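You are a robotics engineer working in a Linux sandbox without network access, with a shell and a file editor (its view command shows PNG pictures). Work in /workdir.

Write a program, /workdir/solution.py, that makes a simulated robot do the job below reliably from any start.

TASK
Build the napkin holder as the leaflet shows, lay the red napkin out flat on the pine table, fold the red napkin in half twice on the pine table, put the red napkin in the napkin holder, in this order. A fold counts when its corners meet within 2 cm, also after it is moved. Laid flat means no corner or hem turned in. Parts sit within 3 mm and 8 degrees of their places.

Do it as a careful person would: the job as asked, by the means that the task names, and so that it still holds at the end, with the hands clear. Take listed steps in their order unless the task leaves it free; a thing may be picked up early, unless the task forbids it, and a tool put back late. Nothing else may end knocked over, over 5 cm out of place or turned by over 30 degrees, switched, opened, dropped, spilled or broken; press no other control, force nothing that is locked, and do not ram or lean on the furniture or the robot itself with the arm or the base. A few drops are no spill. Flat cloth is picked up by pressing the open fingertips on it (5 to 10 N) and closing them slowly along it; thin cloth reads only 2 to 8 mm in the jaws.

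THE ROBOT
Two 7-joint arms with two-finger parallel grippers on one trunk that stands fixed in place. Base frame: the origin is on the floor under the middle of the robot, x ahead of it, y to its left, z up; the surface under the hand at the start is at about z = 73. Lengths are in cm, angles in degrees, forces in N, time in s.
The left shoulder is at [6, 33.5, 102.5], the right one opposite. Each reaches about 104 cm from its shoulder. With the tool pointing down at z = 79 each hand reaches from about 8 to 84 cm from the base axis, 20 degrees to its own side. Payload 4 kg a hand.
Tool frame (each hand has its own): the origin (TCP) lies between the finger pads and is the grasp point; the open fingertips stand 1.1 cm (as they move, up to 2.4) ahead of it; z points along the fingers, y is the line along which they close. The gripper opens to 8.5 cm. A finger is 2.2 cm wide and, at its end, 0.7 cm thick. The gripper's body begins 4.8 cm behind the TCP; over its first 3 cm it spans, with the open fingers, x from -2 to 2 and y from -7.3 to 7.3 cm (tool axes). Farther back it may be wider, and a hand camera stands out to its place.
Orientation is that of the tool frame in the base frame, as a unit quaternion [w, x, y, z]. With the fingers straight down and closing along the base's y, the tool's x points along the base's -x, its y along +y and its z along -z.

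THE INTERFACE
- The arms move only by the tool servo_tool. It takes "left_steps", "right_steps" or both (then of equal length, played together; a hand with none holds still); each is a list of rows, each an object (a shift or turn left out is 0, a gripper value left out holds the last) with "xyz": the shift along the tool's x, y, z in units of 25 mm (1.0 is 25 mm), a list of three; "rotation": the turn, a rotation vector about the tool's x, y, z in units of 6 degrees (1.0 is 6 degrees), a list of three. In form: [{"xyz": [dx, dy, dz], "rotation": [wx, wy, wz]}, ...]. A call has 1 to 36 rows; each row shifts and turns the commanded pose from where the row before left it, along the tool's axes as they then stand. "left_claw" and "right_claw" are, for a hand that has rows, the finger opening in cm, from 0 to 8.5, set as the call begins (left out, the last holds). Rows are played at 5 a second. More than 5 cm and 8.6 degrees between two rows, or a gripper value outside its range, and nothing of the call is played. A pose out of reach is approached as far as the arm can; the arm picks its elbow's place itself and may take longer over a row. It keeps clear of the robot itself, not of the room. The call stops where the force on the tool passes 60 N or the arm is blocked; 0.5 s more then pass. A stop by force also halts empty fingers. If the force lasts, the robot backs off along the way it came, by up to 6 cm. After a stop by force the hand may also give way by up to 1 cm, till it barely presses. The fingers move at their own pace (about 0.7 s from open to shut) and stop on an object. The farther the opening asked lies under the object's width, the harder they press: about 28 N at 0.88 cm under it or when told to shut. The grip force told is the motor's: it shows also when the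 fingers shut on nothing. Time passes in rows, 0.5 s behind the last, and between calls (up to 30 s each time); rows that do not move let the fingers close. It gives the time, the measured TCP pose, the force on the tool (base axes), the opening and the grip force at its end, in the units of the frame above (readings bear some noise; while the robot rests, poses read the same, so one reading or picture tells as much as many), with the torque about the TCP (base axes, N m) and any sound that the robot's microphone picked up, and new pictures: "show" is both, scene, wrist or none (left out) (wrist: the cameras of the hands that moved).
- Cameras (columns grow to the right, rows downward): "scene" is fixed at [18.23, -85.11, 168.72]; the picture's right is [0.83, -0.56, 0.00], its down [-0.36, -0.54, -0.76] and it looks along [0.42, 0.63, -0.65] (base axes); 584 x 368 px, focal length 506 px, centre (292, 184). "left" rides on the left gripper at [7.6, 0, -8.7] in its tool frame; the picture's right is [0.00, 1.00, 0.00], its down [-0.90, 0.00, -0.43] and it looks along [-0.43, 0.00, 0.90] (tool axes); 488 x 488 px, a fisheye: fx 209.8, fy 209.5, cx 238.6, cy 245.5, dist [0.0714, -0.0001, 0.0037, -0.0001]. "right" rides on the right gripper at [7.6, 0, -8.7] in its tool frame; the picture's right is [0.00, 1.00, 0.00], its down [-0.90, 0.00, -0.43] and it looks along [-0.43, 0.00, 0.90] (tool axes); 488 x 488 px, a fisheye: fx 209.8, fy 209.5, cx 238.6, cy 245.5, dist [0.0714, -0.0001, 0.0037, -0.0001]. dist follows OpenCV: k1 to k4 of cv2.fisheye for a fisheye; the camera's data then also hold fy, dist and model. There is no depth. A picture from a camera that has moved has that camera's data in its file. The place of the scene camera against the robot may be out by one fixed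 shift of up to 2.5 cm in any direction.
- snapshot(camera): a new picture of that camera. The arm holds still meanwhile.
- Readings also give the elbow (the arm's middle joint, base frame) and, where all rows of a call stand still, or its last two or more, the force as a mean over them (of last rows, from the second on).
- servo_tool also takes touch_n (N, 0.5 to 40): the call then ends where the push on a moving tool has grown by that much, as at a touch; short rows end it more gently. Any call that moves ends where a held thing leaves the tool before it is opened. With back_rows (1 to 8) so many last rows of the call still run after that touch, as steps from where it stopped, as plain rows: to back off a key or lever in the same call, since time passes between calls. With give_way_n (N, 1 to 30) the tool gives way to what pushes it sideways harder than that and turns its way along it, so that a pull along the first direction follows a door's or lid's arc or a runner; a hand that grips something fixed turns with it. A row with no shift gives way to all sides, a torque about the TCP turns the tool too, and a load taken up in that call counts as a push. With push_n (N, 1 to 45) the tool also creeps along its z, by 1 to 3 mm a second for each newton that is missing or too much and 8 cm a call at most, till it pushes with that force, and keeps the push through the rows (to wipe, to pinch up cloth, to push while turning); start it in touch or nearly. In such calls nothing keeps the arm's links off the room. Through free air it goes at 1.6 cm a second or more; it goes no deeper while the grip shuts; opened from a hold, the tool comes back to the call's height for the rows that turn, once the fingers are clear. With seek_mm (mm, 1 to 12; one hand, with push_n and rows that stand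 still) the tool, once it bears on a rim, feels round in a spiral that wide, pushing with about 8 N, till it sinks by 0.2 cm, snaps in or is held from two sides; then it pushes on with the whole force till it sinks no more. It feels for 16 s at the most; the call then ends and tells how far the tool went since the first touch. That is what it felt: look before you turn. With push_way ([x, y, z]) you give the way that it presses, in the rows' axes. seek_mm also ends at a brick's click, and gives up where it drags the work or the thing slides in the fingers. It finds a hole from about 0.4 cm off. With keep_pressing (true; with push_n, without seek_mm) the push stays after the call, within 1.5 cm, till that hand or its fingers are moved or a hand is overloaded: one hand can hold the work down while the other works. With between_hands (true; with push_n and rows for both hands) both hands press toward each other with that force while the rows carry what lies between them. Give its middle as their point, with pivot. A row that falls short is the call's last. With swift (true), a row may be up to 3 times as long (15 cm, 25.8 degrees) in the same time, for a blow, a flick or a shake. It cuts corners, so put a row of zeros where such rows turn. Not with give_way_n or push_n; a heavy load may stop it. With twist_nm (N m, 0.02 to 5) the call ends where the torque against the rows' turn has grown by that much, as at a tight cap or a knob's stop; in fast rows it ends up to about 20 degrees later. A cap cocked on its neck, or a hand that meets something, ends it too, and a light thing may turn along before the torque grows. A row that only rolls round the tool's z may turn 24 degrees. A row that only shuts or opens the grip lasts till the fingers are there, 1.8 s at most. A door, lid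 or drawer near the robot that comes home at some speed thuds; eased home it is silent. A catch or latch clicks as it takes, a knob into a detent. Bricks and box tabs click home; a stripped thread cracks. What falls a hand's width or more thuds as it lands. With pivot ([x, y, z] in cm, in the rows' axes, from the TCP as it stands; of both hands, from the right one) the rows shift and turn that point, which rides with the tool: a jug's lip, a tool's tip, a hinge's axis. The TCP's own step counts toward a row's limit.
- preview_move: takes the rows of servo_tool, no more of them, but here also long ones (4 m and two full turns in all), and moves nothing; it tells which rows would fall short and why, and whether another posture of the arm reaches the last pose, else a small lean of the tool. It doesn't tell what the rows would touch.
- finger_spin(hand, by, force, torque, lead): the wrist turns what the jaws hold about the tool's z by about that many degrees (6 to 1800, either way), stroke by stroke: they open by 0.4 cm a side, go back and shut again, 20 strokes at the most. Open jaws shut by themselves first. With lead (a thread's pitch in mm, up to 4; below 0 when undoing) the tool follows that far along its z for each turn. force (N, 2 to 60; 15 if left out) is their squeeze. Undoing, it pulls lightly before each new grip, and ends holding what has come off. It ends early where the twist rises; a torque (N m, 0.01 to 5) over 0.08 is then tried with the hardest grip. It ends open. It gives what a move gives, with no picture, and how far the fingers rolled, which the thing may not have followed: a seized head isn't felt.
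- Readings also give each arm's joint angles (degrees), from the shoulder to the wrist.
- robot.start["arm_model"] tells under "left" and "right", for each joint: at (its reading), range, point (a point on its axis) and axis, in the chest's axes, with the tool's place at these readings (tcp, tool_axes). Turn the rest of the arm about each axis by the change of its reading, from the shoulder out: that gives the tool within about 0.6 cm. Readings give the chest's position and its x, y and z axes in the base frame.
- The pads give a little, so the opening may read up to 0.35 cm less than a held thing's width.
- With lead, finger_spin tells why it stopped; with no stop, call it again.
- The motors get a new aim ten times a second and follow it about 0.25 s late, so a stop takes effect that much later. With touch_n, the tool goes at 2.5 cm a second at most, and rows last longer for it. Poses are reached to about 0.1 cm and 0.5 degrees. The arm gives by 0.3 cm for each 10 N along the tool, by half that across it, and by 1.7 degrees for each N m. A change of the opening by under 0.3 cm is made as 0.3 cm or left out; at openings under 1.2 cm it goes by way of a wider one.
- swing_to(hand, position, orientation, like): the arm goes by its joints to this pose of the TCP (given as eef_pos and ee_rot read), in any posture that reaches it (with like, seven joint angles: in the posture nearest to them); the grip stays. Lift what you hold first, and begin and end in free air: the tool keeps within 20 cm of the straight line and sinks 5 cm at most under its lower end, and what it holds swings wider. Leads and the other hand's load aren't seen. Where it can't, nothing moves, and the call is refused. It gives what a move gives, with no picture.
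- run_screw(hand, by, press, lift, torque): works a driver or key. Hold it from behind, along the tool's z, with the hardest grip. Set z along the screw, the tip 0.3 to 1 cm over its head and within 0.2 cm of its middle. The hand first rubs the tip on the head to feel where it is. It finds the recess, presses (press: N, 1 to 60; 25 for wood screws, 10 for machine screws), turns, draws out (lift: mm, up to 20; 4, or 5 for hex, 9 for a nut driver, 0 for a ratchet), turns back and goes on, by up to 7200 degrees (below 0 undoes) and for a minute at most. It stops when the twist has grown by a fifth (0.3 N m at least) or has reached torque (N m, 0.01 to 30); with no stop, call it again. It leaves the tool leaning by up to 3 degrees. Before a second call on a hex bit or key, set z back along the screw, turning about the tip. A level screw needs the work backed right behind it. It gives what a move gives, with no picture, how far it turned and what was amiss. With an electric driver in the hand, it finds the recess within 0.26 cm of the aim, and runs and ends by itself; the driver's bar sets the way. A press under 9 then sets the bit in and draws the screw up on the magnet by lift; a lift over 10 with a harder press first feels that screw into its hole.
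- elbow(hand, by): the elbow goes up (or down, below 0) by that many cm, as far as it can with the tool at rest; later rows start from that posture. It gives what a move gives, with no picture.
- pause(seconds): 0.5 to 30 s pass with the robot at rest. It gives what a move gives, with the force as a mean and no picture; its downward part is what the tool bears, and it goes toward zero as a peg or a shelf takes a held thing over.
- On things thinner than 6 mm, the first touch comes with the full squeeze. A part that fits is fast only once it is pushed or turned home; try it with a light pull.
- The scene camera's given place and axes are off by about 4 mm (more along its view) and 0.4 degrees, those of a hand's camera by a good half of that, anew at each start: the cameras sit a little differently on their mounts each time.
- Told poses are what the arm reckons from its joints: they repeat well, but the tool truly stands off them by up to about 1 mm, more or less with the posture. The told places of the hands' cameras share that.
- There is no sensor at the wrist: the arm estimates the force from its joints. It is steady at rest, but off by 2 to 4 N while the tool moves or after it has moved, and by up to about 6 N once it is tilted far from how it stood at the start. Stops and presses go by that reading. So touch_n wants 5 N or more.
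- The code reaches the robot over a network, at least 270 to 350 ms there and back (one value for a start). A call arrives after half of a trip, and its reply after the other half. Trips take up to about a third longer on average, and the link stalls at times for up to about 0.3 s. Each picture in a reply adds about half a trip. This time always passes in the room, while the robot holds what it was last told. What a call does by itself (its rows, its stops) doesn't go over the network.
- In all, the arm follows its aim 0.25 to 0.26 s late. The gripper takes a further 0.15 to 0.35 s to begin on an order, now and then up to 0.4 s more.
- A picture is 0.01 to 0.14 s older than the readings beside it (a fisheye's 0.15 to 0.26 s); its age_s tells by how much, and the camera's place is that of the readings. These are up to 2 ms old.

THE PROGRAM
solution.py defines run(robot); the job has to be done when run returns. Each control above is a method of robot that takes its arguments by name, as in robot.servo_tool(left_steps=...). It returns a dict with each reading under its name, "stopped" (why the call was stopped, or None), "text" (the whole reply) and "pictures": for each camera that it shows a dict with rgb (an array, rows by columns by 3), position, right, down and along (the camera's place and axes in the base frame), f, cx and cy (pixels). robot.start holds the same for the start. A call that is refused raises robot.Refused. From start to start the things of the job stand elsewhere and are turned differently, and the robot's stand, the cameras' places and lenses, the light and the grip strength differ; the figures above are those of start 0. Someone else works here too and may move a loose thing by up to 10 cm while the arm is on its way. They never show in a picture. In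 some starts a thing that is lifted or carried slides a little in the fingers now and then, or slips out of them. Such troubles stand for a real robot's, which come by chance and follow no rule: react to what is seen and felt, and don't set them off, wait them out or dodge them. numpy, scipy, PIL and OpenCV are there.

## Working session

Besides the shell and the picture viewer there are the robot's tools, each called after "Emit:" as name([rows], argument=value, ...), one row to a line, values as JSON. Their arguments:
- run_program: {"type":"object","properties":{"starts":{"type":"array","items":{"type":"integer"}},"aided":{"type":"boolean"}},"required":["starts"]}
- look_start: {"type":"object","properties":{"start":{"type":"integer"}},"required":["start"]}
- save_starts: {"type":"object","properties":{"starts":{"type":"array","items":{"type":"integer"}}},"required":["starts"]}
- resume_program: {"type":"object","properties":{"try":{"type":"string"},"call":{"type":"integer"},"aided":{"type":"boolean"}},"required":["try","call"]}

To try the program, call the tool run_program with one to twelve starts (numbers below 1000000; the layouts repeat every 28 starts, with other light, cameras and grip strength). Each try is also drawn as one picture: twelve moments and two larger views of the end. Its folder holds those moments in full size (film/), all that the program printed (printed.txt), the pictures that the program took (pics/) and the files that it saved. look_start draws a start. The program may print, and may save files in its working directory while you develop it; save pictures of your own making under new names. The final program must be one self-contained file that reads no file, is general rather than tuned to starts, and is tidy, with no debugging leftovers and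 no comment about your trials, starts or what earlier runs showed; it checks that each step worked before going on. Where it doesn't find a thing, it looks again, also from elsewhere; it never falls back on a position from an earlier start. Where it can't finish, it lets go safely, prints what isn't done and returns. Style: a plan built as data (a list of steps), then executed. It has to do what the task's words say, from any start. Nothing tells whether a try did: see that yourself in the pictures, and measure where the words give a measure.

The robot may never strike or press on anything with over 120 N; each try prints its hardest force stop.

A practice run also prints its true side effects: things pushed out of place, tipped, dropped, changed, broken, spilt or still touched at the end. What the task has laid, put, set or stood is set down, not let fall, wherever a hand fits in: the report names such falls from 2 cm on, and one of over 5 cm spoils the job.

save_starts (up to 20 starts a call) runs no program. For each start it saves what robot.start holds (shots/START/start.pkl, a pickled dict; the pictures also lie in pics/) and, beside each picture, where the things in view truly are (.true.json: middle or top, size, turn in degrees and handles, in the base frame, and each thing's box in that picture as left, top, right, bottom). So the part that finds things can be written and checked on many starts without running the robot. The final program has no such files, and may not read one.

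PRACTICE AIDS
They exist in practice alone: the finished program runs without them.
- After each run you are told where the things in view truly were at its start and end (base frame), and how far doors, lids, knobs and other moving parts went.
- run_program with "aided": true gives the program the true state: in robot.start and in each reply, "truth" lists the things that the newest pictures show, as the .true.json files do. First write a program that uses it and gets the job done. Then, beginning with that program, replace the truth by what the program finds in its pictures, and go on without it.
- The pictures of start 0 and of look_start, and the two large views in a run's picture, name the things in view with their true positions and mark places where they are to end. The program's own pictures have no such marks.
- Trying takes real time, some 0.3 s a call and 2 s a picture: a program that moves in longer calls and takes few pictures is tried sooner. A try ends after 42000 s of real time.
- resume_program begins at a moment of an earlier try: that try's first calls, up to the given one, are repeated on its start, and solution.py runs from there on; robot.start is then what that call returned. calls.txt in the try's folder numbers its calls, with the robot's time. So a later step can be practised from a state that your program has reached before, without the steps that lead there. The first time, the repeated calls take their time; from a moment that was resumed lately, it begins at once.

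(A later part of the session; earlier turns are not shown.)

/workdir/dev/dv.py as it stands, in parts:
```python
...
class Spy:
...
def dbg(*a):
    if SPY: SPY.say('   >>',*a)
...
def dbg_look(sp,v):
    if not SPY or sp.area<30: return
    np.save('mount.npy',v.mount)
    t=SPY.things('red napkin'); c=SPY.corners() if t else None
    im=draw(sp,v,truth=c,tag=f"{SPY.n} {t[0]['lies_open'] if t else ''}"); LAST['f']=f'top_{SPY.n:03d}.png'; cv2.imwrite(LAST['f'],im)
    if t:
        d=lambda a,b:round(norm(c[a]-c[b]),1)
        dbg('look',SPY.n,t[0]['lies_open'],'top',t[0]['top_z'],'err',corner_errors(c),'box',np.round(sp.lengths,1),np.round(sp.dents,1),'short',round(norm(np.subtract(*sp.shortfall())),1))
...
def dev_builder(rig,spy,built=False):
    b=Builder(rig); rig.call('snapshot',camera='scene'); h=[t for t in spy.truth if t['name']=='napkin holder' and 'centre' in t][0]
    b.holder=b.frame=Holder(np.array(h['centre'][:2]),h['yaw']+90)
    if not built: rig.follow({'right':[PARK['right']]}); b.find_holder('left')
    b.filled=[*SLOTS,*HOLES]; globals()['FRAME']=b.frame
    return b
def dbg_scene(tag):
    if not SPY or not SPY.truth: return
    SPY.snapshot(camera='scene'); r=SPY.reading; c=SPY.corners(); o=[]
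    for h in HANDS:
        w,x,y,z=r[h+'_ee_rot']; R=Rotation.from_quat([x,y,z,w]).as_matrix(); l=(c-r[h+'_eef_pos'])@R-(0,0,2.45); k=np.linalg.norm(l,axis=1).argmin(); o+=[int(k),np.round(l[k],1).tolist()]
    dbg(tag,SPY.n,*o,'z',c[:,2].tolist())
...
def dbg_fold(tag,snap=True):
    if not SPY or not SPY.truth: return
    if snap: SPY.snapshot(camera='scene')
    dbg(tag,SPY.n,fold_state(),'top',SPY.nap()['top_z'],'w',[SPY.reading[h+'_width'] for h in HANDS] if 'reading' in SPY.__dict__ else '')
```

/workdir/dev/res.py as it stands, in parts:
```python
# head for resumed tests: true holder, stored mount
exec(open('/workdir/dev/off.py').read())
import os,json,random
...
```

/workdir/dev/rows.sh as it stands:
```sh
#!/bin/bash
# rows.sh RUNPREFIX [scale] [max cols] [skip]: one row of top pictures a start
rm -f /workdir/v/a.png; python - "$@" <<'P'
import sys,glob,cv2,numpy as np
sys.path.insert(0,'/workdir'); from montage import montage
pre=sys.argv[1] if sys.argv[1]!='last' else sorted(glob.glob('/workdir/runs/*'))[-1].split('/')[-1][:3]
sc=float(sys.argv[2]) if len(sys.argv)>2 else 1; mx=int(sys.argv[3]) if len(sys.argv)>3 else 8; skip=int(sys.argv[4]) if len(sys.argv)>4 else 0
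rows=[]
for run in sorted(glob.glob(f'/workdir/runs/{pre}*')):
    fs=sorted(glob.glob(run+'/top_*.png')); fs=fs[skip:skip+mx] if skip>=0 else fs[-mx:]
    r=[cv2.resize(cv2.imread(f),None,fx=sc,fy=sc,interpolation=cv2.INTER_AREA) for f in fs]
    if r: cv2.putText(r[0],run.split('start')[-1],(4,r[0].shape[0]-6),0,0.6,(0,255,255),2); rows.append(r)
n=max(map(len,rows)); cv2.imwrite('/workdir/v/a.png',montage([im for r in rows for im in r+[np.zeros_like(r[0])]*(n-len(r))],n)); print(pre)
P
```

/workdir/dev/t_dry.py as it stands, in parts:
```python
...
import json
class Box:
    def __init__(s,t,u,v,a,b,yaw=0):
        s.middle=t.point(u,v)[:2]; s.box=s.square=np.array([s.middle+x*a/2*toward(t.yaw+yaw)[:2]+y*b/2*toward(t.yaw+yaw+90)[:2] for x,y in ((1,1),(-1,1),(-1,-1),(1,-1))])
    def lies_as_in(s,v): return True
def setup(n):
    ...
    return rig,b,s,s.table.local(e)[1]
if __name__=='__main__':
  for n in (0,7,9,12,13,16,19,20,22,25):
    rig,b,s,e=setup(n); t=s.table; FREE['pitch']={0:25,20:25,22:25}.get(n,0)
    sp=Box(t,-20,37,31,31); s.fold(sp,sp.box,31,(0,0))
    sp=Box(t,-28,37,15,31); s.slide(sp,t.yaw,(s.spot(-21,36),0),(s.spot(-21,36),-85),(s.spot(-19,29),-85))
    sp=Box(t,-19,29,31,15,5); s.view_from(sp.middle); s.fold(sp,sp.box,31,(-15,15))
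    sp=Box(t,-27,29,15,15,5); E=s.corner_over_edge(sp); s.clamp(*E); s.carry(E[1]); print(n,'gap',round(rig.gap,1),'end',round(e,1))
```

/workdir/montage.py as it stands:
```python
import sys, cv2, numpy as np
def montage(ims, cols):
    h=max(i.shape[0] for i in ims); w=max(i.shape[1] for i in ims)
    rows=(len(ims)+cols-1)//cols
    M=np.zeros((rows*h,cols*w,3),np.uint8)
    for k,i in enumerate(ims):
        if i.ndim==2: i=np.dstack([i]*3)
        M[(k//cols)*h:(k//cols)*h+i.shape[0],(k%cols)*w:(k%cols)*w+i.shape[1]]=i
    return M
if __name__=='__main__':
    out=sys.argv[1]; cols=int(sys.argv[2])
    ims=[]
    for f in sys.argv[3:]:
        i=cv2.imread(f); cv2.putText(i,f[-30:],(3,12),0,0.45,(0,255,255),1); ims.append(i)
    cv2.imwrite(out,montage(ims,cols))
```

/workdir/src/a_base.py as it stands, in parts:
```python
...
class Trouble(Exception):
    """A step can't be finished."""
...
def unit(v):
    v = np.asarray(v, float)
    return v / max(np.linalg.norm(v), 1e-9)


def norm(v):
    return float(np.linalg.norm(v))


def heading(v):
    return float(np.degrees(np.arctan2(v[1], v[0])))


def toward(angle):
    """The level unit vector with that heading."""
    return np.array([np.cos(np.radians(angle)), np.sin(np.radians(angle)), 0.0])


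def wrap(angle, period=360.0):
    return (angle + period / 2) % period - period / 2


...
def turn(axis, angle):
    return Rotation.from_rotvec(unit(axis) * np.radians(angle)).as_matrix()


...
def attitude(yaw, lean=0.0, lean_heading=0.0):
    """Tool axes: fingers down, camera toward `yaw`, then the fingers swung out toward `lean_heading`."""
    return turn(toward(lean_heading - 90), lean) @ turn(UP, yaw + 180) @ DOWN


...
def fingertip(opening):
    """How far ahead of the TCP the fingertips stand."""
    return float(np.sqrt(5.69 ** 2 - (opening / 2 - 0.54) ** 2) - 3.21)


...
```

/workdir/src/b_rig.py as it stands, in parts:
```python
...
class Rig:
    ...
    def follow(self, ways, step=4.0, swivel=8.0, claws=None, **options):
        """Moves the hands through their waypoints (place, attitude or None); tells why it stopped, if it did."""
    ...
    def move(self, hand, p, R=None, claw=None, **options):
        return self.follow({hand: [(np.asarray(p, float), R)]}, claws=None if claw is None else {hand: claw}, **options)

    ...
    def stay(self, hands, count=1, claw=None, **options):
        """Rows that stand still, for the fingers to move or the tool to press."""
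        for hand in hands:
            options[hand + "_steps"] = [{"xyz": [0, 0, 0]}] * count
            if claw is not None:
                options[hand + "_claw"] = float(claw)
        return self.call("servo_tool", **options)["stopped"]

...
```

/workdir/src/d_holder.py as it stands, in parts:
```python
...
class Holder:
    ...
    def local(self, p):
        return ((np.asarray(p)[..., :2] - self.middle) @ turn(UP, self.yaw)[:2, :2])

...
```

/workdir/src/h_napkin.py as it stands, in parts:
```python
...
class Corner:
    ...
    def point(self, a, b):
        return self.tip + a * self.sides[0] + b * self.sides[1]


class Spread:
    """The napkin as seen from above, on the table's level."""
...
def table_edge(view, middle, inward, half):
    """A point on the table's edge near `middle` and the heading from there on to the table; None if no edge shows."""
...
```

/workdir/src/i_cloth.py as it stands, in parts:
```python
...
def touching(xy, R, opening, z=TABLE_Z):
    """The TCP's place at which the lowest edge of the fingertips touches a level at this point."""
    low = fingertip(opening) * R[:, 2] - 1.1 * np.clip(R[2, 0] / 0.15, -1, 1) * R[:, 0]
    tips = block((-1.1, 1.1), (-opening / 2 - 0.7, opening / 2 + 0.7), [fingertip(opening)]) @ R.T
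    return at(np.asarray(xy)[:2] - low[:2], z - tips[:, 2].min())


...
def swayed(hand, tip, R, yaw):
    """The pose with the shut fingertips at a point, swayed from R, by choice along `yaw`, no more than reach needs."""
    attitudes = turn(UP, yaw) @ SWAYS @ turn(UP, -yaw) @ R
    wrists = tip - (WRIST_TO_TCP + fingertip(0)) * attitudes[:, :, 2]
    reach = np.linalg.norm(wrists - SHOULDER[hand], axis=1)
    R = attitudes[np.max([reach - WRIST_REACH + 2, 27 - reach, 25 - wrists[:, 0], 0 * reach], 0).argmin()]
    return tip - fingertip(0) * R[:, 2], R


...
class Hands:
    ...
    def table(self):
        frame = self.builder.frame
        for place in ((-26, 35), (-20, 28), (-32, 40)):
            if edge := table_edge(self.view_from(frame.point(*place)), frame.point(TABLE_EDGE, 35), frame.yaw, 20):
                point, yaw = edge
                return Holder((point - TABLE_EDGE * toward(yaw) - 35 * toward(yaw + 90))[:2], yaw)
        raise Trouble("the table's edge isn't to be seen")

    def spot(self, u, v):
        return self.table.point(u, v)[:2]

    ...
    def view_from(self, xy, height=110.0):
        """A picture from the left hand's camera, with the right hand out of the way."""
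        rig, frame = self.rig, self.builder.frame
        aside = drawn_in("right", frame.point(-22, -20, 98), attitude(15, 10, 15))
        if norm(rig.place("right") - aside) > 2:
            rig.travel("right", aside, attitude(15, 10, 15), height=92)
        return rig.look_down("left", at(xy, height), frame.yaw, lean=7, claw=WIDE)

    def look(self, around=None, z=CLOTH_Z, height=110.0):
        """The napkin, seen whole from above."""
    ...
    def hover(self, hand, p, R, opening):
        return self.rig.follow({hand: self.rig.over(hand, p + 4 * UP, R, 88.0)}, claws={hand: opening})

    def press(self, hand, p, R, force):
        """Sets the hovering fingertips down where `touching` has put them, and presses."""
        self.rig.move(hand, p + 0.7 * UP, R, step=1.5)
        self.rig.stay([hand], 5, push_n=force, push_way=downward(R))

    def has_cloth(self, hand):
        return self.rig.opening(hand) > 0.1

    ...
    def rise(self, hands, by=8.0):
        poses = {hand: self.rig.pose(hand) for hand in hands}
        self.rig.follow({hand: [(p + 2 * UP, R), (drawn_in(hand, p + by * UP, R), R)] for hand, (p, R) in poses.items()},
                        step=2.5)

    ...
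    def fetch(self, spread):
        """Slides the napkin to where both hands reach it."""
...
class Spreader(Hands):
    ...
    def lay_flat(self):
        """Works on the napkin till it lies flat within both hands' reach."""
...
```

```bash
cd /workdir && cat > dev/fs.sh <<'P'
#!/bin/bash
# fs.sh RUNPREFIX [pattern]: fold states
for d in /workdir/runs/$1*; do echo ${d##*/}; grep -h ">>.* top .* w " $d/log.txt | grep "${2:-.}" | cut -c7-${W:-150}; done
P
chmod +x dev/fs.sh; dev/fs.sh 038; dev/rows.sh last 0.6 5 -1
```

```text
038_start0
pinched 64 0-1 -28.3 -0.4 0.3 | 3-2 -27.8 -1.5 0.1 top 74.7 w [0.15, 0.2]
held None 66 0-1 -4.7 2.1 -1.0 | 3-2 -5.2 1.4 -0.4 top 75.4 w [0.15, 0.2]
F1 71 0-1 -3.6 3.8 -0.2 | 3-2 -5.2 1.4 -0.6 top 75.4 w [8.53, 3.0]
turned 78 0-1 3.6 3.8 -0.3 | 3-2 1.4 5.2 -0.8 top 75.4 w [8.53, 3.0]
pinched 88 0-1 0.8 2.6 -1.6 | 3-2 1.0 5.2 -0.8 top 75.8 w [0.35, 0.33]
held stopped in row 19 (right hand): the held thing left the tool; the commanded pose is now the measured one 90 0-1 1.4 2.4 -2.0 | 3-2 1.0 5.1 
F2 95 0-1 4.4 3.1 -0.6 | 3-2 1.0 5.2 -0.9 top 77.2 w [8.53, 3.0]
slid 104 0-1 5.1 -2.5 -0.5 | 3-2 5.0 1.7 -1.3 top 77.1 w [8.53, 3.0]
clamped 112 0-1 5.1 -2.5 -0.5 | 3-2 5.0 1.7 -1.4 top 77.1 w [0.0, 3.0]
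hang 114 0-1 5.1 -2.5 -0.5 | 3-2 5.0 1.7 -1.4 top 77.1 w [0.0, 3.0]
over 118 0-1 5.1 -2.5 -0.5 | 3-2 5.0 1.7 -1.4 top 77.1 w [0.0, 3.0]
laid 120 0-1 5.1 -2.5 -0.5 | 3-2 5.0 1.7 -1.4 top 77.1 w [0.0, 3.0]
END 125 0-1 5.1 -2.5 -0.5 | 3-2 5.0 1.7 -1.4 top 77.1 w [8.53, 3.0]
038_start20
pinched 61 0-3 26.7 -3.5 0.1 | 1-2 28.4 -3.2 0.0 top 75.3 w [0.2, 0.24]
held None 63 0-3 3.4 -0.4 0.6 | 1-2 5.0 -0.0 0.2 top 75.7 w [0.2, 0.24]
F1 68 0-3 4.3 -0.3 0.7 | 1-2 5.0 -0.1 0.2 top 74.2 w [8.53, 3.04]
turned 75 0-3 0.8 -4.3 0.7 | 1-2 0.9 -4.9 0.2 top 74.2 w [8.53, 3.04]
pinched 85 0-3 0.8 -4.9 0.1 | 1-2 1.1 -4.8 0.2 top 75.4 w [0.88, 0.8]
held None 87 max 7.1 at -31.4 32.4 : 2.3 -1.6 1.1 | -2.0 -2.8 0.4 | -3.1 2.1 0.1 | 2.8 2.4 0.2 top 76.7 w [0.28, 0.76]
F2 92 max 6.7 at -32.1 32.0 : 1.4 -2.4 2.7 | -1.6 -2.4 0.3 | -2.6 2.4 0.1 | 2.8 2.5 0.7 top 75.9 w [8.48, 3.04]
slid 101 max 6.8 at -26.2 59.3 : -1.0 -2.6 2.7 | -2.9 -0.4 0.3 | 0.3 3.4 -0.3 | 3.5 -0.5 0.7 top 75.7 w [8.48, 3.04]
clamped 109 max 6.4 at -26.0 58.6 : -0.3 -2.4 0.9 | -3.0 -0.1 1.0 | 0.1 2.3 3.0 | 3.3 0.2 1.5 top 76.0 w [0.4, 3.04]
hang 111 max 6.4 at -26.0 44.5 : -0.4 -1.0 22.6 | -3.1 0.3 24.6 | 0.1 0.4 27.7 | 3.3 0.3 24.9 top 100.7 w [0.4, 3.04]
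over 115 max 6.5 at 8.1 -8.5 : 1.3 -1.9 22.8 | -2.3 -2.2 23.6 | -1.3 1.6 25.7 | 2.3 2.5 23.5 top 98.7 w [0.36, 3.04]
laid 117 max 6.6 at -4.8 4.6 : 0.9 -1.2 3.4 | -2.7 -1.8 4.4 | -0.6 0.7 7.1 | 2.4 2.4 4.6 top 80.1 w [0.4, 3.04]
END 122 max 7.5 at -6.2 6.0 : 1.2 -3.0 5.1 | -2.3 -2.1 3.3 | -2.1 3.4 2.9 | 3.2 1.8 3.7 top 78.1 w [8.53, 3.04]
038_start22
pinched 61 0-3 27.3 -0.7 -0.1 | 1-2 28.3 0.1 -0.1 top 74.7 w [0.2, 0.23]
held None 63 0-3 3.1 -0.2 0.5 | 1-2 5.4 -0.2 0.6 top 75.4 w [0.2, 0.23]
F1 69 0-3 2.6 0.1 -0.1 | 1-2 5.5 -0.0 0.2 top 74.3 w [8.51, 3.04]
turned 76 0-3 1.3 -2.0 0.0 | 1-2 3.1 -4.7 0.2 top 74.4 w [8.51, 3.04]
038_start25
pinched 61 0-3 28.4 -1.3 0.4 | 1-2 28.4 -0.4 0.0 top 75.0 w [0.2, 0.2]
held None 63 0-3 3.7 -0.2 0.3 | 1-2 4.0 -0.4 0.2 top 75.5 w [0.2, 0.2]
F1 68 0-3 2.0 -0.5 1.2 | 1-2 3.3 -0.4 0.3 top 74.6 w [8.52, 3.0]
turned 75 0-3 -0.2 -2.0 1.4 | 1-2 0.0 -3.4 0.2 top 74.7 w [8.52, 3.0]
pinched 85 0-3 -2.0 -2.4 0.2 | 1-2 0.3 -3.4 0.3 top 75.0 w [0.24, 0.16]
held None 87 0-1 4.3 3.6 0.1 | 3-2 17.6 -8.0 0.6 top 75.7 w [0.28, 0.16]
F2 92 0-1 2.3 3.5 2.1 | 3-2 17.7 -8.0 0.7 top 76.2 w [8.48, 2.96]
slid 101 0-1 3.8 0.4 2.1 | 3-2 3.6 -19.0 0.9 top 76.1 w [8.48, 2.96]
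clamped 109 0-1 4.2 1.0 0.0 | 3-2 3.7 -17.6 -1.5 top 76.1 w [0.32, 2.96]
hang 111 0-1 4.1 0.7 0.7 | 3-2 1.5 -2.8 -25.4 top 99.9 w [0.32, 2.96]
over 115 0-1 2.4 3.5 0.5 | 3-2 5.3 -1.5 -22.4 top 98.5 w [0.28, 2.96]
laid 117 0-1 2.4 3.3 0.1 | 3-2 14.9 -15.3 -2.7 top 80.3 w [0.32, 2.96]
END 122 0-1 3.5 2.7 1.8 | 3-2 17.2 -18.3 0.1 top 80.4 w [8.52, 2.96]
038_start8
pinched 65 0-3 27.1 -5.6 0.0 | 1-2 27.1 -5.0 -0.1 top 75.5 w [0.2, 0.2]
held None 67 0-3 3.6 -0.6 -0.1 | 1-2 4.2 -0.1 0.1 top 75.9 w [0.2, 0.2]
F1 72 0-3 2.8 -0.6 0.2 | 1-2 3.3 0.0 0.4 top 73.9 w [8.51, 3.01]
turned 81 0-3 0.2 -2.9 0.2 | 1-2 0.9 -3.0 0.4 top 73.9 w [8.51, 3.01]
pinched 91 0-3 -1.6 -2.8 0.2 | 1-2 1.2 -2.9 0.5 top 75.3 w [0.36, 0.32]
held None 93 max 9.7 at -31.7 36.4 : 0.8 0.4 0.8 | -2.8 -1.8 0.5 | -3.8 1.1 0.2 | 5.9 0.3 0.8 top 75.6 w [0.2, 0.32]
F2 98 max 9.8 at -31.5 36.2 : 1.2 -0.2 1.6 | -3.0 -1.6 0.4 | -4.0 1.2 0.2 | 5.8 0.5 0.7 top 75.7 w [8.51, 3.01]
slid 107 max 8.4 at -25.6 58.9 : 0.7 -1.3 2.0 | -3.0 1.0 0.4 | -1.3 3.5 0.0 | 3.6 -3.2 0.6 top 75.8 w [8.51, 3.01]
clamped 115 max 8.3 at -25.3 57.4 : 1.0 -2.2 0.9 | -3.2 1.7 1.6 | -1.5 3.3 2.8 | 3.8 -2.8 0.8 top 75.8 w [0.36, 3.01]
hang 117 0-1 4.4 -1.3 -3.9 | 3-2 2.6 -4.4 -25.1 top 100.5 w [0.36, 3.01]
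over 121 0-1 5.0 1.3 -3.0 | 3-2 6.2 -3.8 -23.3 top 99.1 w [0.36, 3.01]
laid 123 0-1 5.4 1.1 -1.2 | 3-2 14.3 -9.8 -3.4 top 80.2 w [0.36, 3.01]
END 128 0-1 7.7 -0.4 0.0 | 3-2 17.1 -12.9 -0.2 top 80.1 w [8.51, 3.01]
038_start9
pinched 63 0-3 28.8 -1.0 -0.1 | 1-2 27.8 -1.7 0.0 top 75.0 w [0.2, 0.2]
held None 65 0-3 5.1 -0.1 0.0 | 1-2 4.0 -1.2 0.1 top 75.6 w [0.2, 0.2]
F1 71 0-3 4.9 -0.2 0.1 | 1-2 4.5 -1.2 0.2 top 74.6 w [8.51, 3.0]
turned 78 0-3 0.4 -4.9 0.0 | 1-2 -1.0 -4.0 0.2 top 74.4 w [8.51, 3.0]
pinched 88 0-3 -1.3 -4.7 0.8 | 1-2 -0.5 -3.9 0.2 top 76.0 w [0.36, 0.26]
held None 90 max 8.1 at -28.8 32.2 : 1.8 -0.9 1.5 | -3.2 -1.8 1.8 | -3.0 1.9 0.1 | 4.4 0.9 1.6 top 76.3 w [0.17, 0.33]
F2 96 max 8.3 at -28.9 31.1 : 1.8 -2.9 1.7 | -3.4 -1.0 0.7 | -2.9 2.7 0.1 | 4.6 1.2 1.3 top 76.2 w [8.51, 3.0]
slid 105 max 8.1 at -22.3 60.0 : -1.3 -2.8 1.7 | -2.8 2.2 0.5 | 0.4 3.2 -1.3 | 3.7 -2.6 1.6 top 76.2 w [8.51, 3.0]
clamped 113 max 8.5 at -22.1 58.7 : -1.0 -3.4 1.4 | -3.1 2.5 2.0 | 0.2 3.3 2.7 | 3.9 -2.4 1.7 top 76.0 w [0.26, 3.0]
hang 115 max 9.9 at -22.0 45.4 : 0.0 -1.6 19.3 | -3.8 0.9 26.1 | -0.6 1.0 27.5 | 4.4 -0.3 20.7 top 100.6 w [0.26, 3.0]
over 119 0-1 5.4 1.5 -6.6 | 3-2 9.4 -3.0 -25.9 top 99.3 w [0.26, 3.0]
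laid 121 0-1 7.0 0.4 -0.7 | 3-2 18.6 -13.5 -3.0 top 80.8 w [0.26, 3.0]
END 126 0-1 9.9 -1.9 0.8 | 3-2 21.6 -16.2 0.5 top 79.8 w [8.51, 3.0]
038
```

View /workdir/v/a.png

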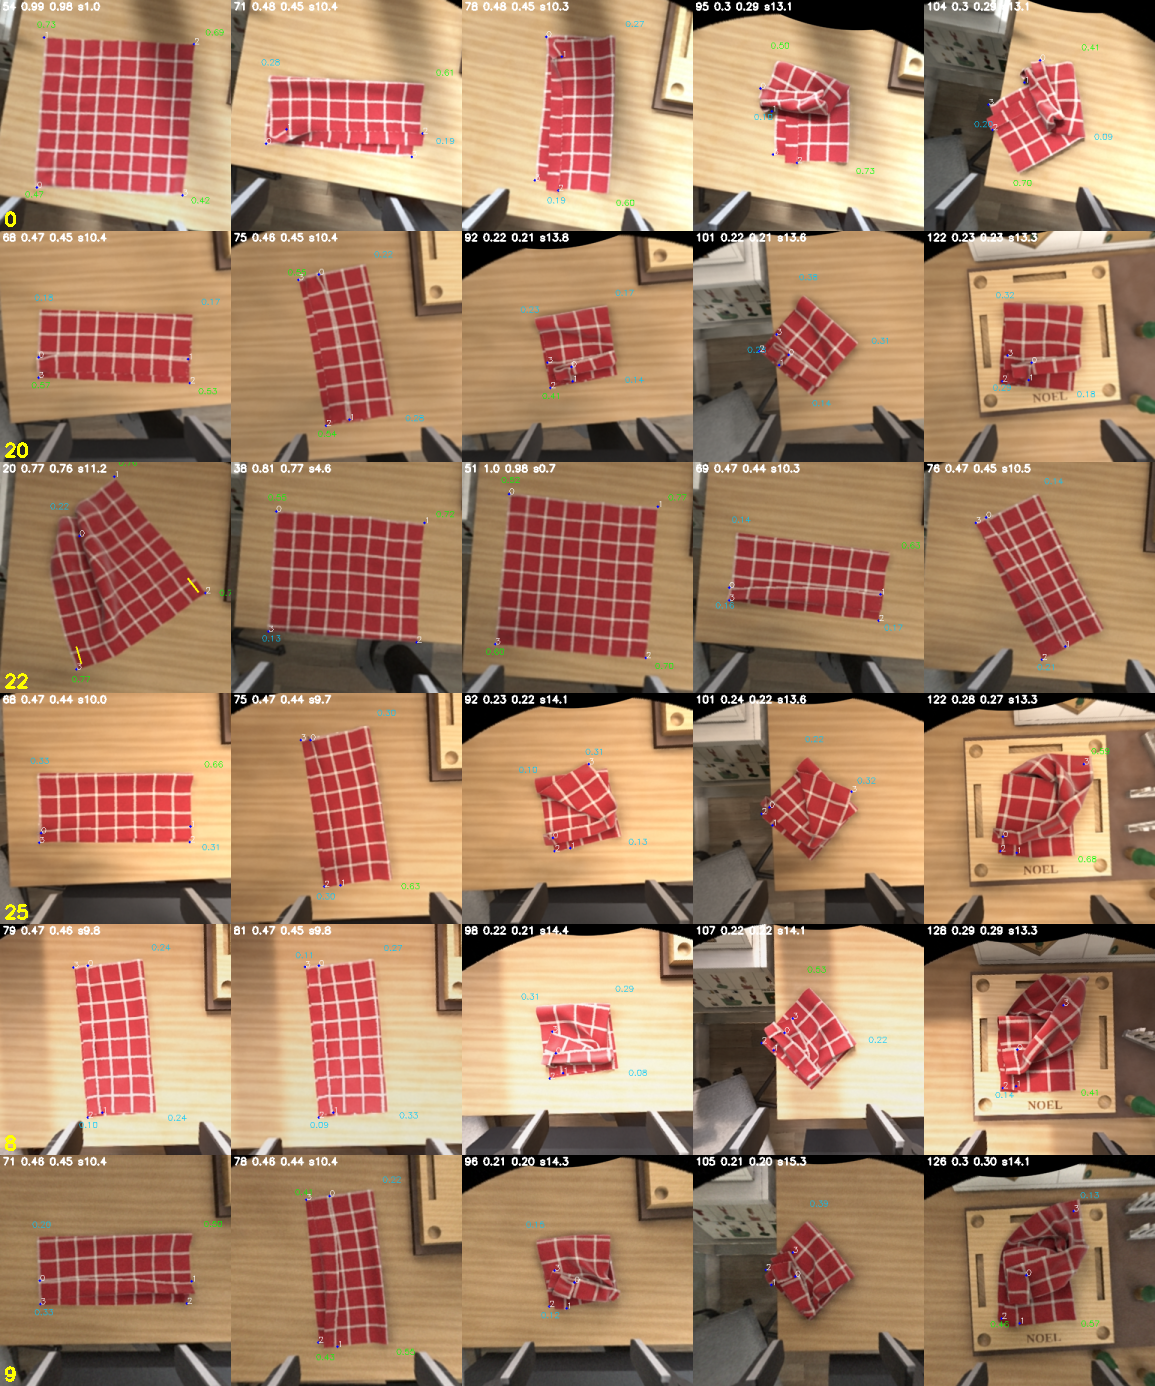

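```bash
cd /workdir && sed -i 's/27 - reach, 25 - wrists/33 - reach, 25 - wrists/' src/i_cloth.py && cat > src/j_fold.py <<'P'


# ---------------------------------------------------------------- folding

FREE = dict(height=4.0, over=0.0, jut=1.9)
CLAMP_ROW = -25.0


class Folder(Spreader):
    """Lets the napkin jut out over the table's left end, where the left hand can take it by its faces."""

    @cached_property
    def end(self):
        """The place on the table's left edge where the napkin is taken, and the heading from there on to the table."""
        for place in ((0, -6), (4, -12), (-5, -2)):
            view = self.view_from(self.spot(CLAMP_ROW + place[0], TABLE_END + place[1]), 100)
            if edge := table_edge(view, self.spot(CLAMP_ROW, TABLE_END), self.table.yaw - 90, 12):
                return edge
        raise Trouble("the table's left end isn't to be seen")

    def inland(self, distance, height=0.0):
        return self.end[0] + distance * toward(self.end[1]) + height * UP

    def slide(self, xy, yaw, *stages):
        """Presses on the napkin with open fingers and takes it through stages of place and turn."""
        R = attitude(yaw)
        p = touching(xy, R, WIDE)
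        self.hover("left", p, R, WIDE)
        self.press("left", p, R, 8.0)
        z = self.rig.place("left")[2]
        self.rig.follow({"left": [(at(xy, z), attitude(yaw + spin)) for xy, spin in stages]}, step=1.2, swivel=4, push_n=8.0)
        self.rise(["left"])

    def jut(self, spread, facing, overhang, corner=False):
        """Slides and turns the napkin till the side or corner that now faces this way juts out by that much."""
        outward = self.end[1] + 180
        for _ in range(6):
            middle = spread.box.mean(0)
            outs = (spread.box if corner else (spread.box + np.roll(spread.box, 1, 0)) / 2) - middle
            out = max(outs, key=lambda out: unit(out) @ toward(facing)[:2])
            half = min((SIDE / 2, SIDE / 4, SIDE / 8 ** 0.5), key=lambda half: abs(half - norm(out))) - 0.1
            middle = middle - out + half * unit(out)
            spin, to = wrap(outward - heading(out)), self.inland(half - overhang)[:2]
            dbg('jut', round(spin, 1), np.round(self.table.local(to) - self.table.local(middle), 1))
            if abs(spin) < 2.5 and abs((to - middle) @ toward(outward)[:2]) < 0.35 and norm(to - middle) < 2:
                return (self.end[0][:2] - middle) @ toward(self.end[1])[:2] + half
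            free = self.spot(-21, 38)
            stages = [(free, 0), (free, spin)] if abs(spin) > 25 else []
            if abs(spin) > 25 or norm(to - middle) > 16:
                to = to - 3 * toward(outward)[:2] + 2 * self.way(0)
            yaw = min(heading(out) + np.arange(0, 360, 90), key=lambda yaw: abs(wrap(yaw + spin / 2 - self.table.yaw)))
            self.slide(middle, yaw, *stages, (to, spin))
            spread, facing = self.look(to, spread.z, 103), outward
        raise Trouble("the napkin can't be brought to the table's edge")

    def clamp(self, overhang):
        """Brings one finger up under the jutting cloth and shuts the other on it."""
        rig, R = self.rig, attitude(self.end[1] + 90, 45, self.end[1])

        def pose(out, height, opening):
            return self.inland(-out, height) - R @ (0, -opening / 2, fingertip(opening)), R

        self.hover("left", *pose(overhang + 1.5, 0, 6), 6)
        rig.follow({"left": [pose(overhang + 1.5, -2.6, 6), pose(0.5, -2.6, 6), pose(0.4, -0.5, 6)]}, step=0.8, touch_n=8)
        rig.view('left')
        for height, opening in ((-0.3, 4.5), (-0.1, 3.2), (0.0, 2.0)):
            rig.move("left", *pose(0.35, height, opening), claw=opening)
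        rig.stay(["left"], 4, claw=0)
        rig.view('left')
        dbg_scene('clamped')
        return self.has_cloth("left")

    def fold(self, spread, facing):
        rig, inward = self.rig, self.end[1]
        overhang = self.jut(spread, facing, FREE['jut'])
        if not self.clamp(overhang):
            return False

        def pose(distance, height, lean):
            R = attitude(inward + 90, lean, inward)
            return self.inland(distance, height) - fingertip(0) * R[:, 2], R

        last, high = SIDE - 2 * overhang - 0.3 + FREE['over'], FREE['height']
        rig.follow({"left": [pose(*stage) for stage in ((1.2, 2.4, 20), (3, 3, -10), (6, 3, -30))]}, step=0.6, swivel=4)
        rig.view('left'); dbg_scene('flipped')
        rig.follow({"left": [pose(*stage) for stage in ((12, high, -35), (last - 5, high, -35), (last, 0.8, -35))]}, step=0.8)
        rig.view('left'); dbg_fold('held')
        rig.stay(["left"], 4, claw=1.4)
        rig.follow({"left": [pose(last + 2, 1.0, -35), pose(last + 5, 1.6, -35)]}, step=0.6)
        self.rise(["left"])
        return True

    def carry(self):
        rig, holder, inward = self.rig, self.builder.holder, self.end[1]
        yaw = holder.yaw + 45
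        way = [swayed("left", self.inland(by, height), attitude(inward + 90, lean, inward), inward)
               for by, height, lean in ((1.5, 6, 35), (5, 13, 20), (12, 20, 0), (14, 25, 0))]
        rig.follow({"left": way}, step=1.2, swivel=4)
        dbg_fold('hang')

        def pose(along, height):
            return swayed("left", holder.point(0, 0, HOLDER_TOP + height) + along * toward(yaw + 90), attitude(yaw), yaw - 90)

        rig.follow({"left": [pose(25, 27), pose(-8, 27), pose(-11.5, 21)]}, step=1.5, swivel=4)
        rig.stay(["left"], 5)
        rig.follow({"left": [pose(*stage) for stage in ((-11.5, 19), (-9, 16.5), (-3, 13), (3, 7.5), (6.6, 0.8))]}, step=1.0)
        dbg_fold('laid')
        rig.stay(["left"], 4, claw=2.0)
        rig.follow({"left": [pose(8, 1.4), pose(9.5, 2.6), pose(10.5, 4), pose(10, 10)]}, step=0.6)
P
cat > solution.py <<'P'
exec(open('/workdir/dev/off.py').read())
import os
START=int(os.getcwd().split('start')[-1].split('_')[0])
def run(robot):
    global SPY
    SPY=spy=Spy(robot); rig=Rig(spy); b=dev_builder(rig,spy); s=Folder(rig,b)
    FREE.update({0:dict(height=3),8:dict(height=4.5),9:dict(height=6),20:dict(height=3,over=0.7),22:dict(height=4.5,over=0.7,jut=2.2),25:dict(height=4,jut=1.6)}[START])
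    try:
        s.fetch(s.look(s.spot(8,34))); sp=s.lay_flat(); y=s.table.yaw
        assert s.fold(sp,y+90); sp=s.look(s.spot(-25,37),73.3,103); dbg_fold('F1',0)
        assert s.fold(sp,y); sp=s.look(s.spot(-25,37),73.4,100); dbg_fold('F2',0)
        s.clamp(s.jut(sp,y-45,3.0,True)); s.carry(); dbg_look(Spread([v:=s.view_from(b.holder.point(-3,3),100)],b.holder.middle,76),v); dbg_fold('END',0)
    except Exception as e: print(repr(e))
P
python - <<'P'
s=open('/workdir/dev/t_dry.py').read()
i=s.index("if __name__")
s=s[:i]+'''if __name__=='__main__':
  for n in (0,7,9,12,13,16,19,20,22,25):
    rig,b,s,e=setup(n); t=s.table; y=t.yaw
    s.look=lambda *a:Box(t,-25,e+1.9-15.5,31,31); s.fold(Box(t,-20,37,31,31),y+90)
    s.look=lambda *a:Box(t,-25,e+1.9-15.5,15.4,31); s.fold(Box(t,-25,37,31,15.4),y)
    s.look=lambda *a:Box(t,-25,e+3-10.9,15.4,15.4,45); s.clamp(s.jut(Box(t,-25,37,15.4,15.4),y-45,3,True)); s.carry(); print(n,'gap',round(rig.gap,1))
'''
open('/workdir/dev/t_dry.py','w').write(s)
P
python dev/t_dry.py | sort | uniq | head -30
```

```text
Traceback (most recent call last):
  File "/workdir/dev/t_dry.py", line 29, in <module>
    s.look=lambda *a:Box(t,-25,e+1.9-15.5,31,31); s.fold(Box(t,-20,37,31,31),y+90)
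                                                  ~~~~~~^^^^^^^^^^^^^^^^^^^^^^^^^^
  File "/workdir/src/j_fold.py", line 75, in fold
    overhang = self.jut(spread, facing, FREE['jut'])
  File "/workdir/src/j_fold.py", line 53, in jut
    spread, facing = self.look(to, spread.z, 103), outward
                                   ^^^^^^^^
AttributeError: 'Box' object has no attribute 'z'
```

```bash
cd /workdir && sed -i 's/^class Box:/class Box:\n    z=73.2/' dev/t_dry.py && python dev/t_dry.py | sort | uniq | head -30
```

```text
0 gap 11.2
12 gap 11.1
13 gap 10.9
16 gap 10.9
19 gap 10.8
20 gap 10.6
22 gap 10.8
25 gap 10.9
7 gap 11.1
9 gap 11.0
unreach left [57. 59. 80.] 73 -51 115
unreach left [58. 59. 80.] 73 -50 114
```

```bash
cd /workdir && sed -i 's/attitude(self.end\[1\] + 90, 45, self.end\[1\])/attitude(self.end[1] + 90, 42, self.end[1])/; s/self.hover("left", \*pose(overhang + 1.5, 0, 6), 6)/self.hover("left", *pose(overhang + 1.5, -2.6, 6), 6)/' src/j_fold.py && python dev/t_dry.py | grep -v gap
```

```text
(no output)
```

Emit:
run_program(starts=[0,8,9,20,22,25], aided=true)

```text
start 0: the program ran to its end; ended at 329 s after 161 calls; force stops 0; side effects: none; picture: runs/039_start0/film.png
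truly, at the start (base frame, cm): napkin holder middle [71.3, -5.6, 75.0], turned -99.0 degrees; long picket fence middle [77.6, -35.0, 76.3], turned 72.0 degrees; long picket fence middle [74.9, -29.2, 76.3], turned -99.0 degrees; long picket fence middle [69.8, -28.4, 76.3], turned -99.0 degrees; turned green tree middle [62.5, -31.9, 77.4], turned 30.0 degrees; turned green tree middle [66.7, -40.5, 76.2], turned 153.0 degrees; turned green tree middle [52.2, -18.6, 76.2], turned 127.0 degrees; turned green tree middle [56.4, -25.2, 77.4], turned 179.0 degrees; red napkin middle [89.1, 25.2, 74.4], its own corners [[91.4, 28.7, 73.1], [98.2, 23.6, 74.1], [93.4, 14.5, 73.3], [77.2, 32.9, 73.2]], 34% lying open; pine table top [64.9, -26.4, 73.0], turned -100.0 degrees; napkin holder top [71.3, -5.6, 75.8], turned -99.0 degrees; brown project board middle [70.0, -13.8, 73.6], turned -99.0 degrees
truly, at the end (base frame, cm): napkin holder middle [71.3, -5.6, 75.0], turned -99.0 degrees; long picket fence middle [77.6, -35.0, 76.3], turned 72.0 degrees; long picket fence middle [74.9, -29.2, 76.3], turned -99.0 degrees; long picket fence middle [69.8, -28.4, 76.3], turned -99.0 degrees; turned green tree middle [62.5, -31.9, 77.4], turned 30.0 degrees; turned green tree middle [66.7, -40.5, 76.2], turned 153.0 degrees; turned green tree middle [52.2, -18.6, 76.2], turned 127.0 degrees; turned green tree middle [56.4, -25.2, 77.4], turned 179.0 degrees; red napkin middle [55.7, 48.9, 73.3], its own corners [[58.7, 58.4, 73.1], [57.5, 59.6, 72.8], [58.4, 60.0, 72.7], [56.8, 49.8, 73.2]], 26% lying open; pine table top [64.9, -26.4, 73.0], turned -100.0 degrees; napkin holder top [71.3, -5.6, 75.8], turned -99.0 degrees; brown project board middle [70.0, -13.8, 73.6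], turned -99.0 degrees
Trouble("the napkin can't be brought to the table's edge")

start 8: the program ran to its end; ended at 363 s after 162 calls; force stops 0; side effects: none; picture: runs/039_start8/film.png
truly, at the start (base frame, cm): napkin holder middle [66.1, -6.8, 75.0], turned -89.0 degrees; long picket fence middle [76.5, -41.9, 73.6], turned 163.0 degrees; long picket fence middle [63.2, -43.1, 75.1], turned -17.0 degrees; long picket fence middle [66.4, -27.4, 76.3], turned -113.0 degrees; turned green tree middle [74.7, -31.6, 77.4], turned 13.0 degrees; turned green tree middle [60.3, -33.5, 77.4], turned 37.0 degrees; turned green tree middle [45.5, -32.0, 76.2], turned 172.0 degrees; turned green tree middle [54.9, -24.3, 77.4], turned -127.0 degrees; red napkin middle [71.9, 26.6, 74.7], its own corners [[75.7, 28.3, 73.0], [77.5, 20.5, 73.1], [70.6, 19.1, 73.0], [63.1, 38.8, 73.1]], 35% lying open; pine table top [63.5, -28.2, 73.0], turned -89.0 degrees; napkin holder top [66.1, -6.8, 75.8], turned -89.0 degrees; brown project board middle [66.3, -15.1, 73.6], turned -89.0 degrees
truly, at the end (base frame, cm): napkin holder middle [66.1, -6.8, 75.0], turned -89.0 degrees; long picket fence middle [76.5, -41.9, 73.6], turned 163.0 degrees; long picket fence middle [63.2, -43.1, 75.1], turned -17.0 degrees; long picket fence middle [66.4, -27.4, 76.3], turned -113.0 degrees; turned green tree middle [74.7, -31.6, 77.4], turned 13.0 degrees; turned green tree middle [60.3, -33.5, 77.4], turned 37.0 degrees; turned green tree middle [45.5, -32.0, 76.2], turned 172.0 degrees; turned green tree middle [54.9, -24.3, 77.4], turned -127.0 degrees; red napkin middle [49.1, 9.4, 74.3], its own corners [[52.8, 6.7, 78.7], [50.9, 4.7, 76.9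], [49.9, 6.2, 77.1], [54.6, 12.0, 73.7]], 19% lying open; pine table top [63.5, -28.2, 73.0], turned -89.0 degrees; napkin holder top [66.1, -6.8, 75.8], turned -89.0 degrees; brown project board middle [66.3, -15.1, 73.6], turned -89.0 degrees

start 9: the program ran to its end; ended at 252 s after 114 calls; force stops 0; side effects: napkin is still touched; picture: runs/039_start9/film.png
truly, at the start (base frame, cm): napkin holder middle [62.5, -2.6, 75.0], turned -87.0 degrees; long picket fence middle [76.3, -24.7, 76.3], turned -87.0 degrees; long picket fence middle [71.1, -24.9, 76.3], turned -87.0 degrees; long picket fence middle [62.0, -31.5, 76.3], turned -165.0 degrees; turned green tree middle [77.2, -40.9, 74.3], turned -1.0 degrees; turned green tree middle [59.3, -22.6, 77.4], turned 110.0 degrees; turned green tree middle [42.6, -24.1, 76.2], turned -164.0 degrees; turned green tree middle [46.6, -14.9, 76.2], turned -57.0 degrees; red napkin middle [74.1, 35.9, 74.7], its own corners [[76.6, 38.3, 73.1], [82.1, 32.9, 73.6], [71.5, 30.0, 73.1], [66.7, 46.8, 73.1]], 30% lying open; pine table top [61.0, -23.5, 73.0], turned -89.0 degrees; napkin holder top [62.5, -2.6, 75.8], turned -87.0 degrees; brown project board middle [63.0, -10.9, 73.6], turned -87.0 degrees
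truly, at the end (base frame, cm): napkin holder middle [62.5, -2.6, 75.0], turned -87.0 degrees; long picket fence middle [76.3, -24.7, 76.3], turned -87.0 degrees; long picket fence middle [71.1, -24.9, 76.3], turned -87.0 degrees; long picket fence middle [62.0, -31.5, 76.3], turned -165.0 degrees; turned green tree middle [77.2, -40.9, 74.3], turned -1.0 degrees; turned green tree middle [59.3, -22.6, 77.4], turned 110.0 degrees; turned green tree middle [42.6, -24.1, 76.2], turned -164.0 degrees; turned green tree middle [46.6, -14.9, 76.2], turned -57.0 degrees; red napkin middle [37.1, 42.4, 73.5], its own corners [[36.0, 55.3, 73.2], [46.5, 56.4, 73.1], [46.4, 28.6, 73.1], [39.2, 31.4, 73.1]], 49% lying open; pine table top [61.0, -23.5, 73.0], turned -89.0 degrees; napkin holder top [62.5, -2.6, 75.8], turned -87.0 degrees; brown project board middle [63.0, -10.9, 73.6], turned -87.0 degrees; carton leaflet middle [65.2, 82.9, 86.3], turned -89.0 degrees
AssertionError()

start 20: the program ran to its end; ended at 243 s after 112 calls; force stops 0; side effects: none; picture: runs/039_start20/film.png
truly, at the start (base frame, cm): napkin holder middle [70.7, -9.8, 75.0], turned -85.0 degrees; long picket fence middle [86.6, -38.8, 76.3], turned 105.0 degrees; long picket fence middle [67.6, -37.8, 76.3], turned -160.0 degrees; long picket fence middle [76.3, -38.6, 76.3], turned 77.0 degrees; turned green tree middle [71.8, -29.2, 77.4], turned 150.0 degrees; turned green tree middle [70.3, -46.4, 76.2], turned 39.0 degrees; turned green tree middle [58.2, -28.2, 77.4], turned -66.0 degrees; turned green tree middle [55.6, -37.8, 76.2], turned 157.0 degrees; red napkin middle [76.3, 32.7, 74.6], its own corners [[79.4, 35.7, 73.1], [82.3, 28.3,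 73.9], [74.1, 24.1, 73.1], [70.4, 44.3, 73.1]], 32% lying open; pine table top [69.5, -31.3, 73.0], turned -85.0 degrees; napkin holder top [70.7, -9.8, 75.8], turned -85.0 degrees
truly, at the end (base frame, cm): napkin holder middle [70.7, -9.8, 75.0], turned -85.0 degrees; long picket fence middle [86.6, -38.8, 76.3], turned 105.0 degrees; long picket fence middle [67.6, -37.8, 76.3], turned -160.0 degrees; long picket fence middle [76.3, -38.6, 76.3], turned 77.0 degrees; turned green tree middle [71.8, -29.2, 77.4], turned 150.0 degrees; turned green tree middle [70.3, -46.4, 76.2], turned 39.0 degrees; turned green tree middle [58.2, -28.2, 77.4], turned -66.0 degrees; turned green tree middle [55.6, -37.8, 76.2], turned 157.0 degrees; red napkin middle [40.8, 32.7, 73.6], its own corners [[39.8, 44.6, 73.1], [48.1, 47.1, 73.1], [51.3, 19.8, 73.1], [37.0, 26.9, 73.1]], 46% lying open; pine table top [69.5, -31.3, 73.0], turned -85.0 degrees; napkin holder top [70.7, -9.8, 75.8], turned -85.0 degrees; brown project board middle [71.5, -18.1, 73.6], turned -85.0 degrees; carton leaflet middle [65.6, 75.1, 86.3], turned -85.0 degrees
AssertionError()

start 22: the program ran to its end; ended at 354 s after 163 calls; force stops 0; side effects: none; picture: runs/039_start22/film.png
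truly, at the start (base frame, cm): napkin holder middle [72.1, -11.5, 75.0], turned -94.0 degrees; long picket fence middle [66.9, -38.8, 76.3], turned 118.0 degrees; long picket fence middle [78.9, -30.6, 76.3], turned -1.0 degrees; long picket fence middle [76.9, -46.9, 73.6], turned 162.0 degrees; turned green tree middle [73.8, -35.1, 77.4], turned -111.0 degrees; turned green tree middle [66.1, -46.8, 76.2], turned 56.0 degrees; turned green tree middle [54.0, -23.2, 76.2], turned 72.0 degrees; turned green tree middle [50.8, -31.0, 76.2], turned -42.0 degrees; red napkin middle [88.5, 22.4, 74.4], its own corners [[91.2, 25.4, 73.0], [95.7, 18.2, 73.4], [91.0, 9.9, 73.3], [78.3, 32.1, 73.2]], 34% lying open; pine table top [67.3, -32.5, 73.0], turned -94.0 degrees; napkin holder top [72.1, -11.5, 75.8], turned -94.0 degrees; brown project board middle [71.4, -19.8, 73.6], turned -94.0 degrees
truly, at the end (base frame, cm): napkin holder middle [72.1, -11.5, 75.0], turned -94.0 degrees; long picket fence middle [66.9, -38.8, 76.3], turned 118.0 degrees; long picket fence middle [78.9, -30.6, 76.3], turned -1.0 degrees; long picket fence middle [76.9, -46.9, 73.6], turned 162.0 degrees; turned green tree middle [73.8, -35.1, 77.4], turned -111.0 degrees; turned green tree middle [66.1, -46.8, 76.2], turned 56.0 degrees; turned green tree middle [54.0, -23.2, 76.2], turned 72.0 degrees; turned green tree middle [50.8, -31.0, 76.2], turned -42.0 degrees; red napkin middle [72.8, -11.5, 76.4], its own corners [[66.0, -3.2, 76.2], [65.7, -3.9, 76.2], [66.4, -2.7, 76.1], [74.9, -7.2, 76.3]], 25% lying open; pine table top [67.3, -32.5, 73.0], turned -94.0 degrees; napkin holder top [72.1, -11.5, 75.8], turned -94.0 degrees; brown project board middle [71.4, -19.8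, 73.6], turned -94.0 degrees; napkin holder leaflet middle [97.8, -21.8, 86.3], turned -94.0 degrees

start 25: the program ran to its end; ended at 355 s after 160 calls; force stops 0; side effects: none; picture: runs/039_start25/film.png
truly, at the start (base frame, cm): napkin holder middle [63.3, -0.6, 75.0], turned -87.0 degrees; long picket fence middle [73.6, -23.9, 76.3], turned 28.0 degrees; long picket fence middle [60.3, -22.9, 76.3], turned 100.0 degrees; long picket fence middle [66.5, -23.2, 76.3], turned -87.0 degrees; turned green tree middle [70.1, -38.4, 74.3], turned -170.0 degrees; turned green tree middle [61.2, -36.3, 76.2], turned 165.0 degrees; turned green tree middle [54.5, -19.2, 77.4], turned -30.0 degrees; turned green tree middle [45.9, -25.3, 76.2], turned 12.0 degrees; red napkin middle [67.9, 32.5, 74.5], its own corners [[70.3, 36.4, 73.1], [75.3, 29.3, 73.4], [72.6, 20.1, 73.1], [56.8, 39.3, 73.1]], 34% lying open; pine table top [61.2, -22.0, 73.0], turned -87.0 degrees; napkin holder top [63.3, -0.6, 75.8], turned -87.0 degrees; brown project board middle [63.7, -8.8, 73.6], turned -87.0 degrees
truly, at the end (base frame, cm): napkin holder middle [63.3, -0.6, 75.0], turned -87.0 degrees; long picket fence middle [73.6, -23.9, 76.3], turned 28.0 degrees; long picket fence middle [60.3, -22.9, 76.3], turned 100.0 degrees; long picket fence middle [66.5, -23.2, 76.3], turned -87.0 degrees; turned green tree middle [70.1, -38.4, 74.3], turned -170.0 degrees; turned green tree middle [61.2, -36.3, 76.2], turned 165.0 degrees; turned green tree middle [54.5, -19.2, 77.4], turned -30.0 degrees; turned green tree middle [45.9, -25.3, 76.2], turned 12.0 degrees; red napkin middle [56.6, 5.8, 76.2], its own corners [[41.4, 16.0, 73.1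], [60.2, 7.3, 76.5], [59.5, -2.3, 78.9], [61.5, 6.8, 75.9]], 39% lying open; pine table top [61.2, -22.0, 73.0], turned -87.0 degrees; napkin holder top [63.3, -0.6, 75.8], turned -87.0 degrees; brown project board middle [63.7, -8.8, 73.6], turned -87.0 degrees; napkin holder leaflet middle [91.2, -16.5, 86.3], turned -88.0 degrees
```

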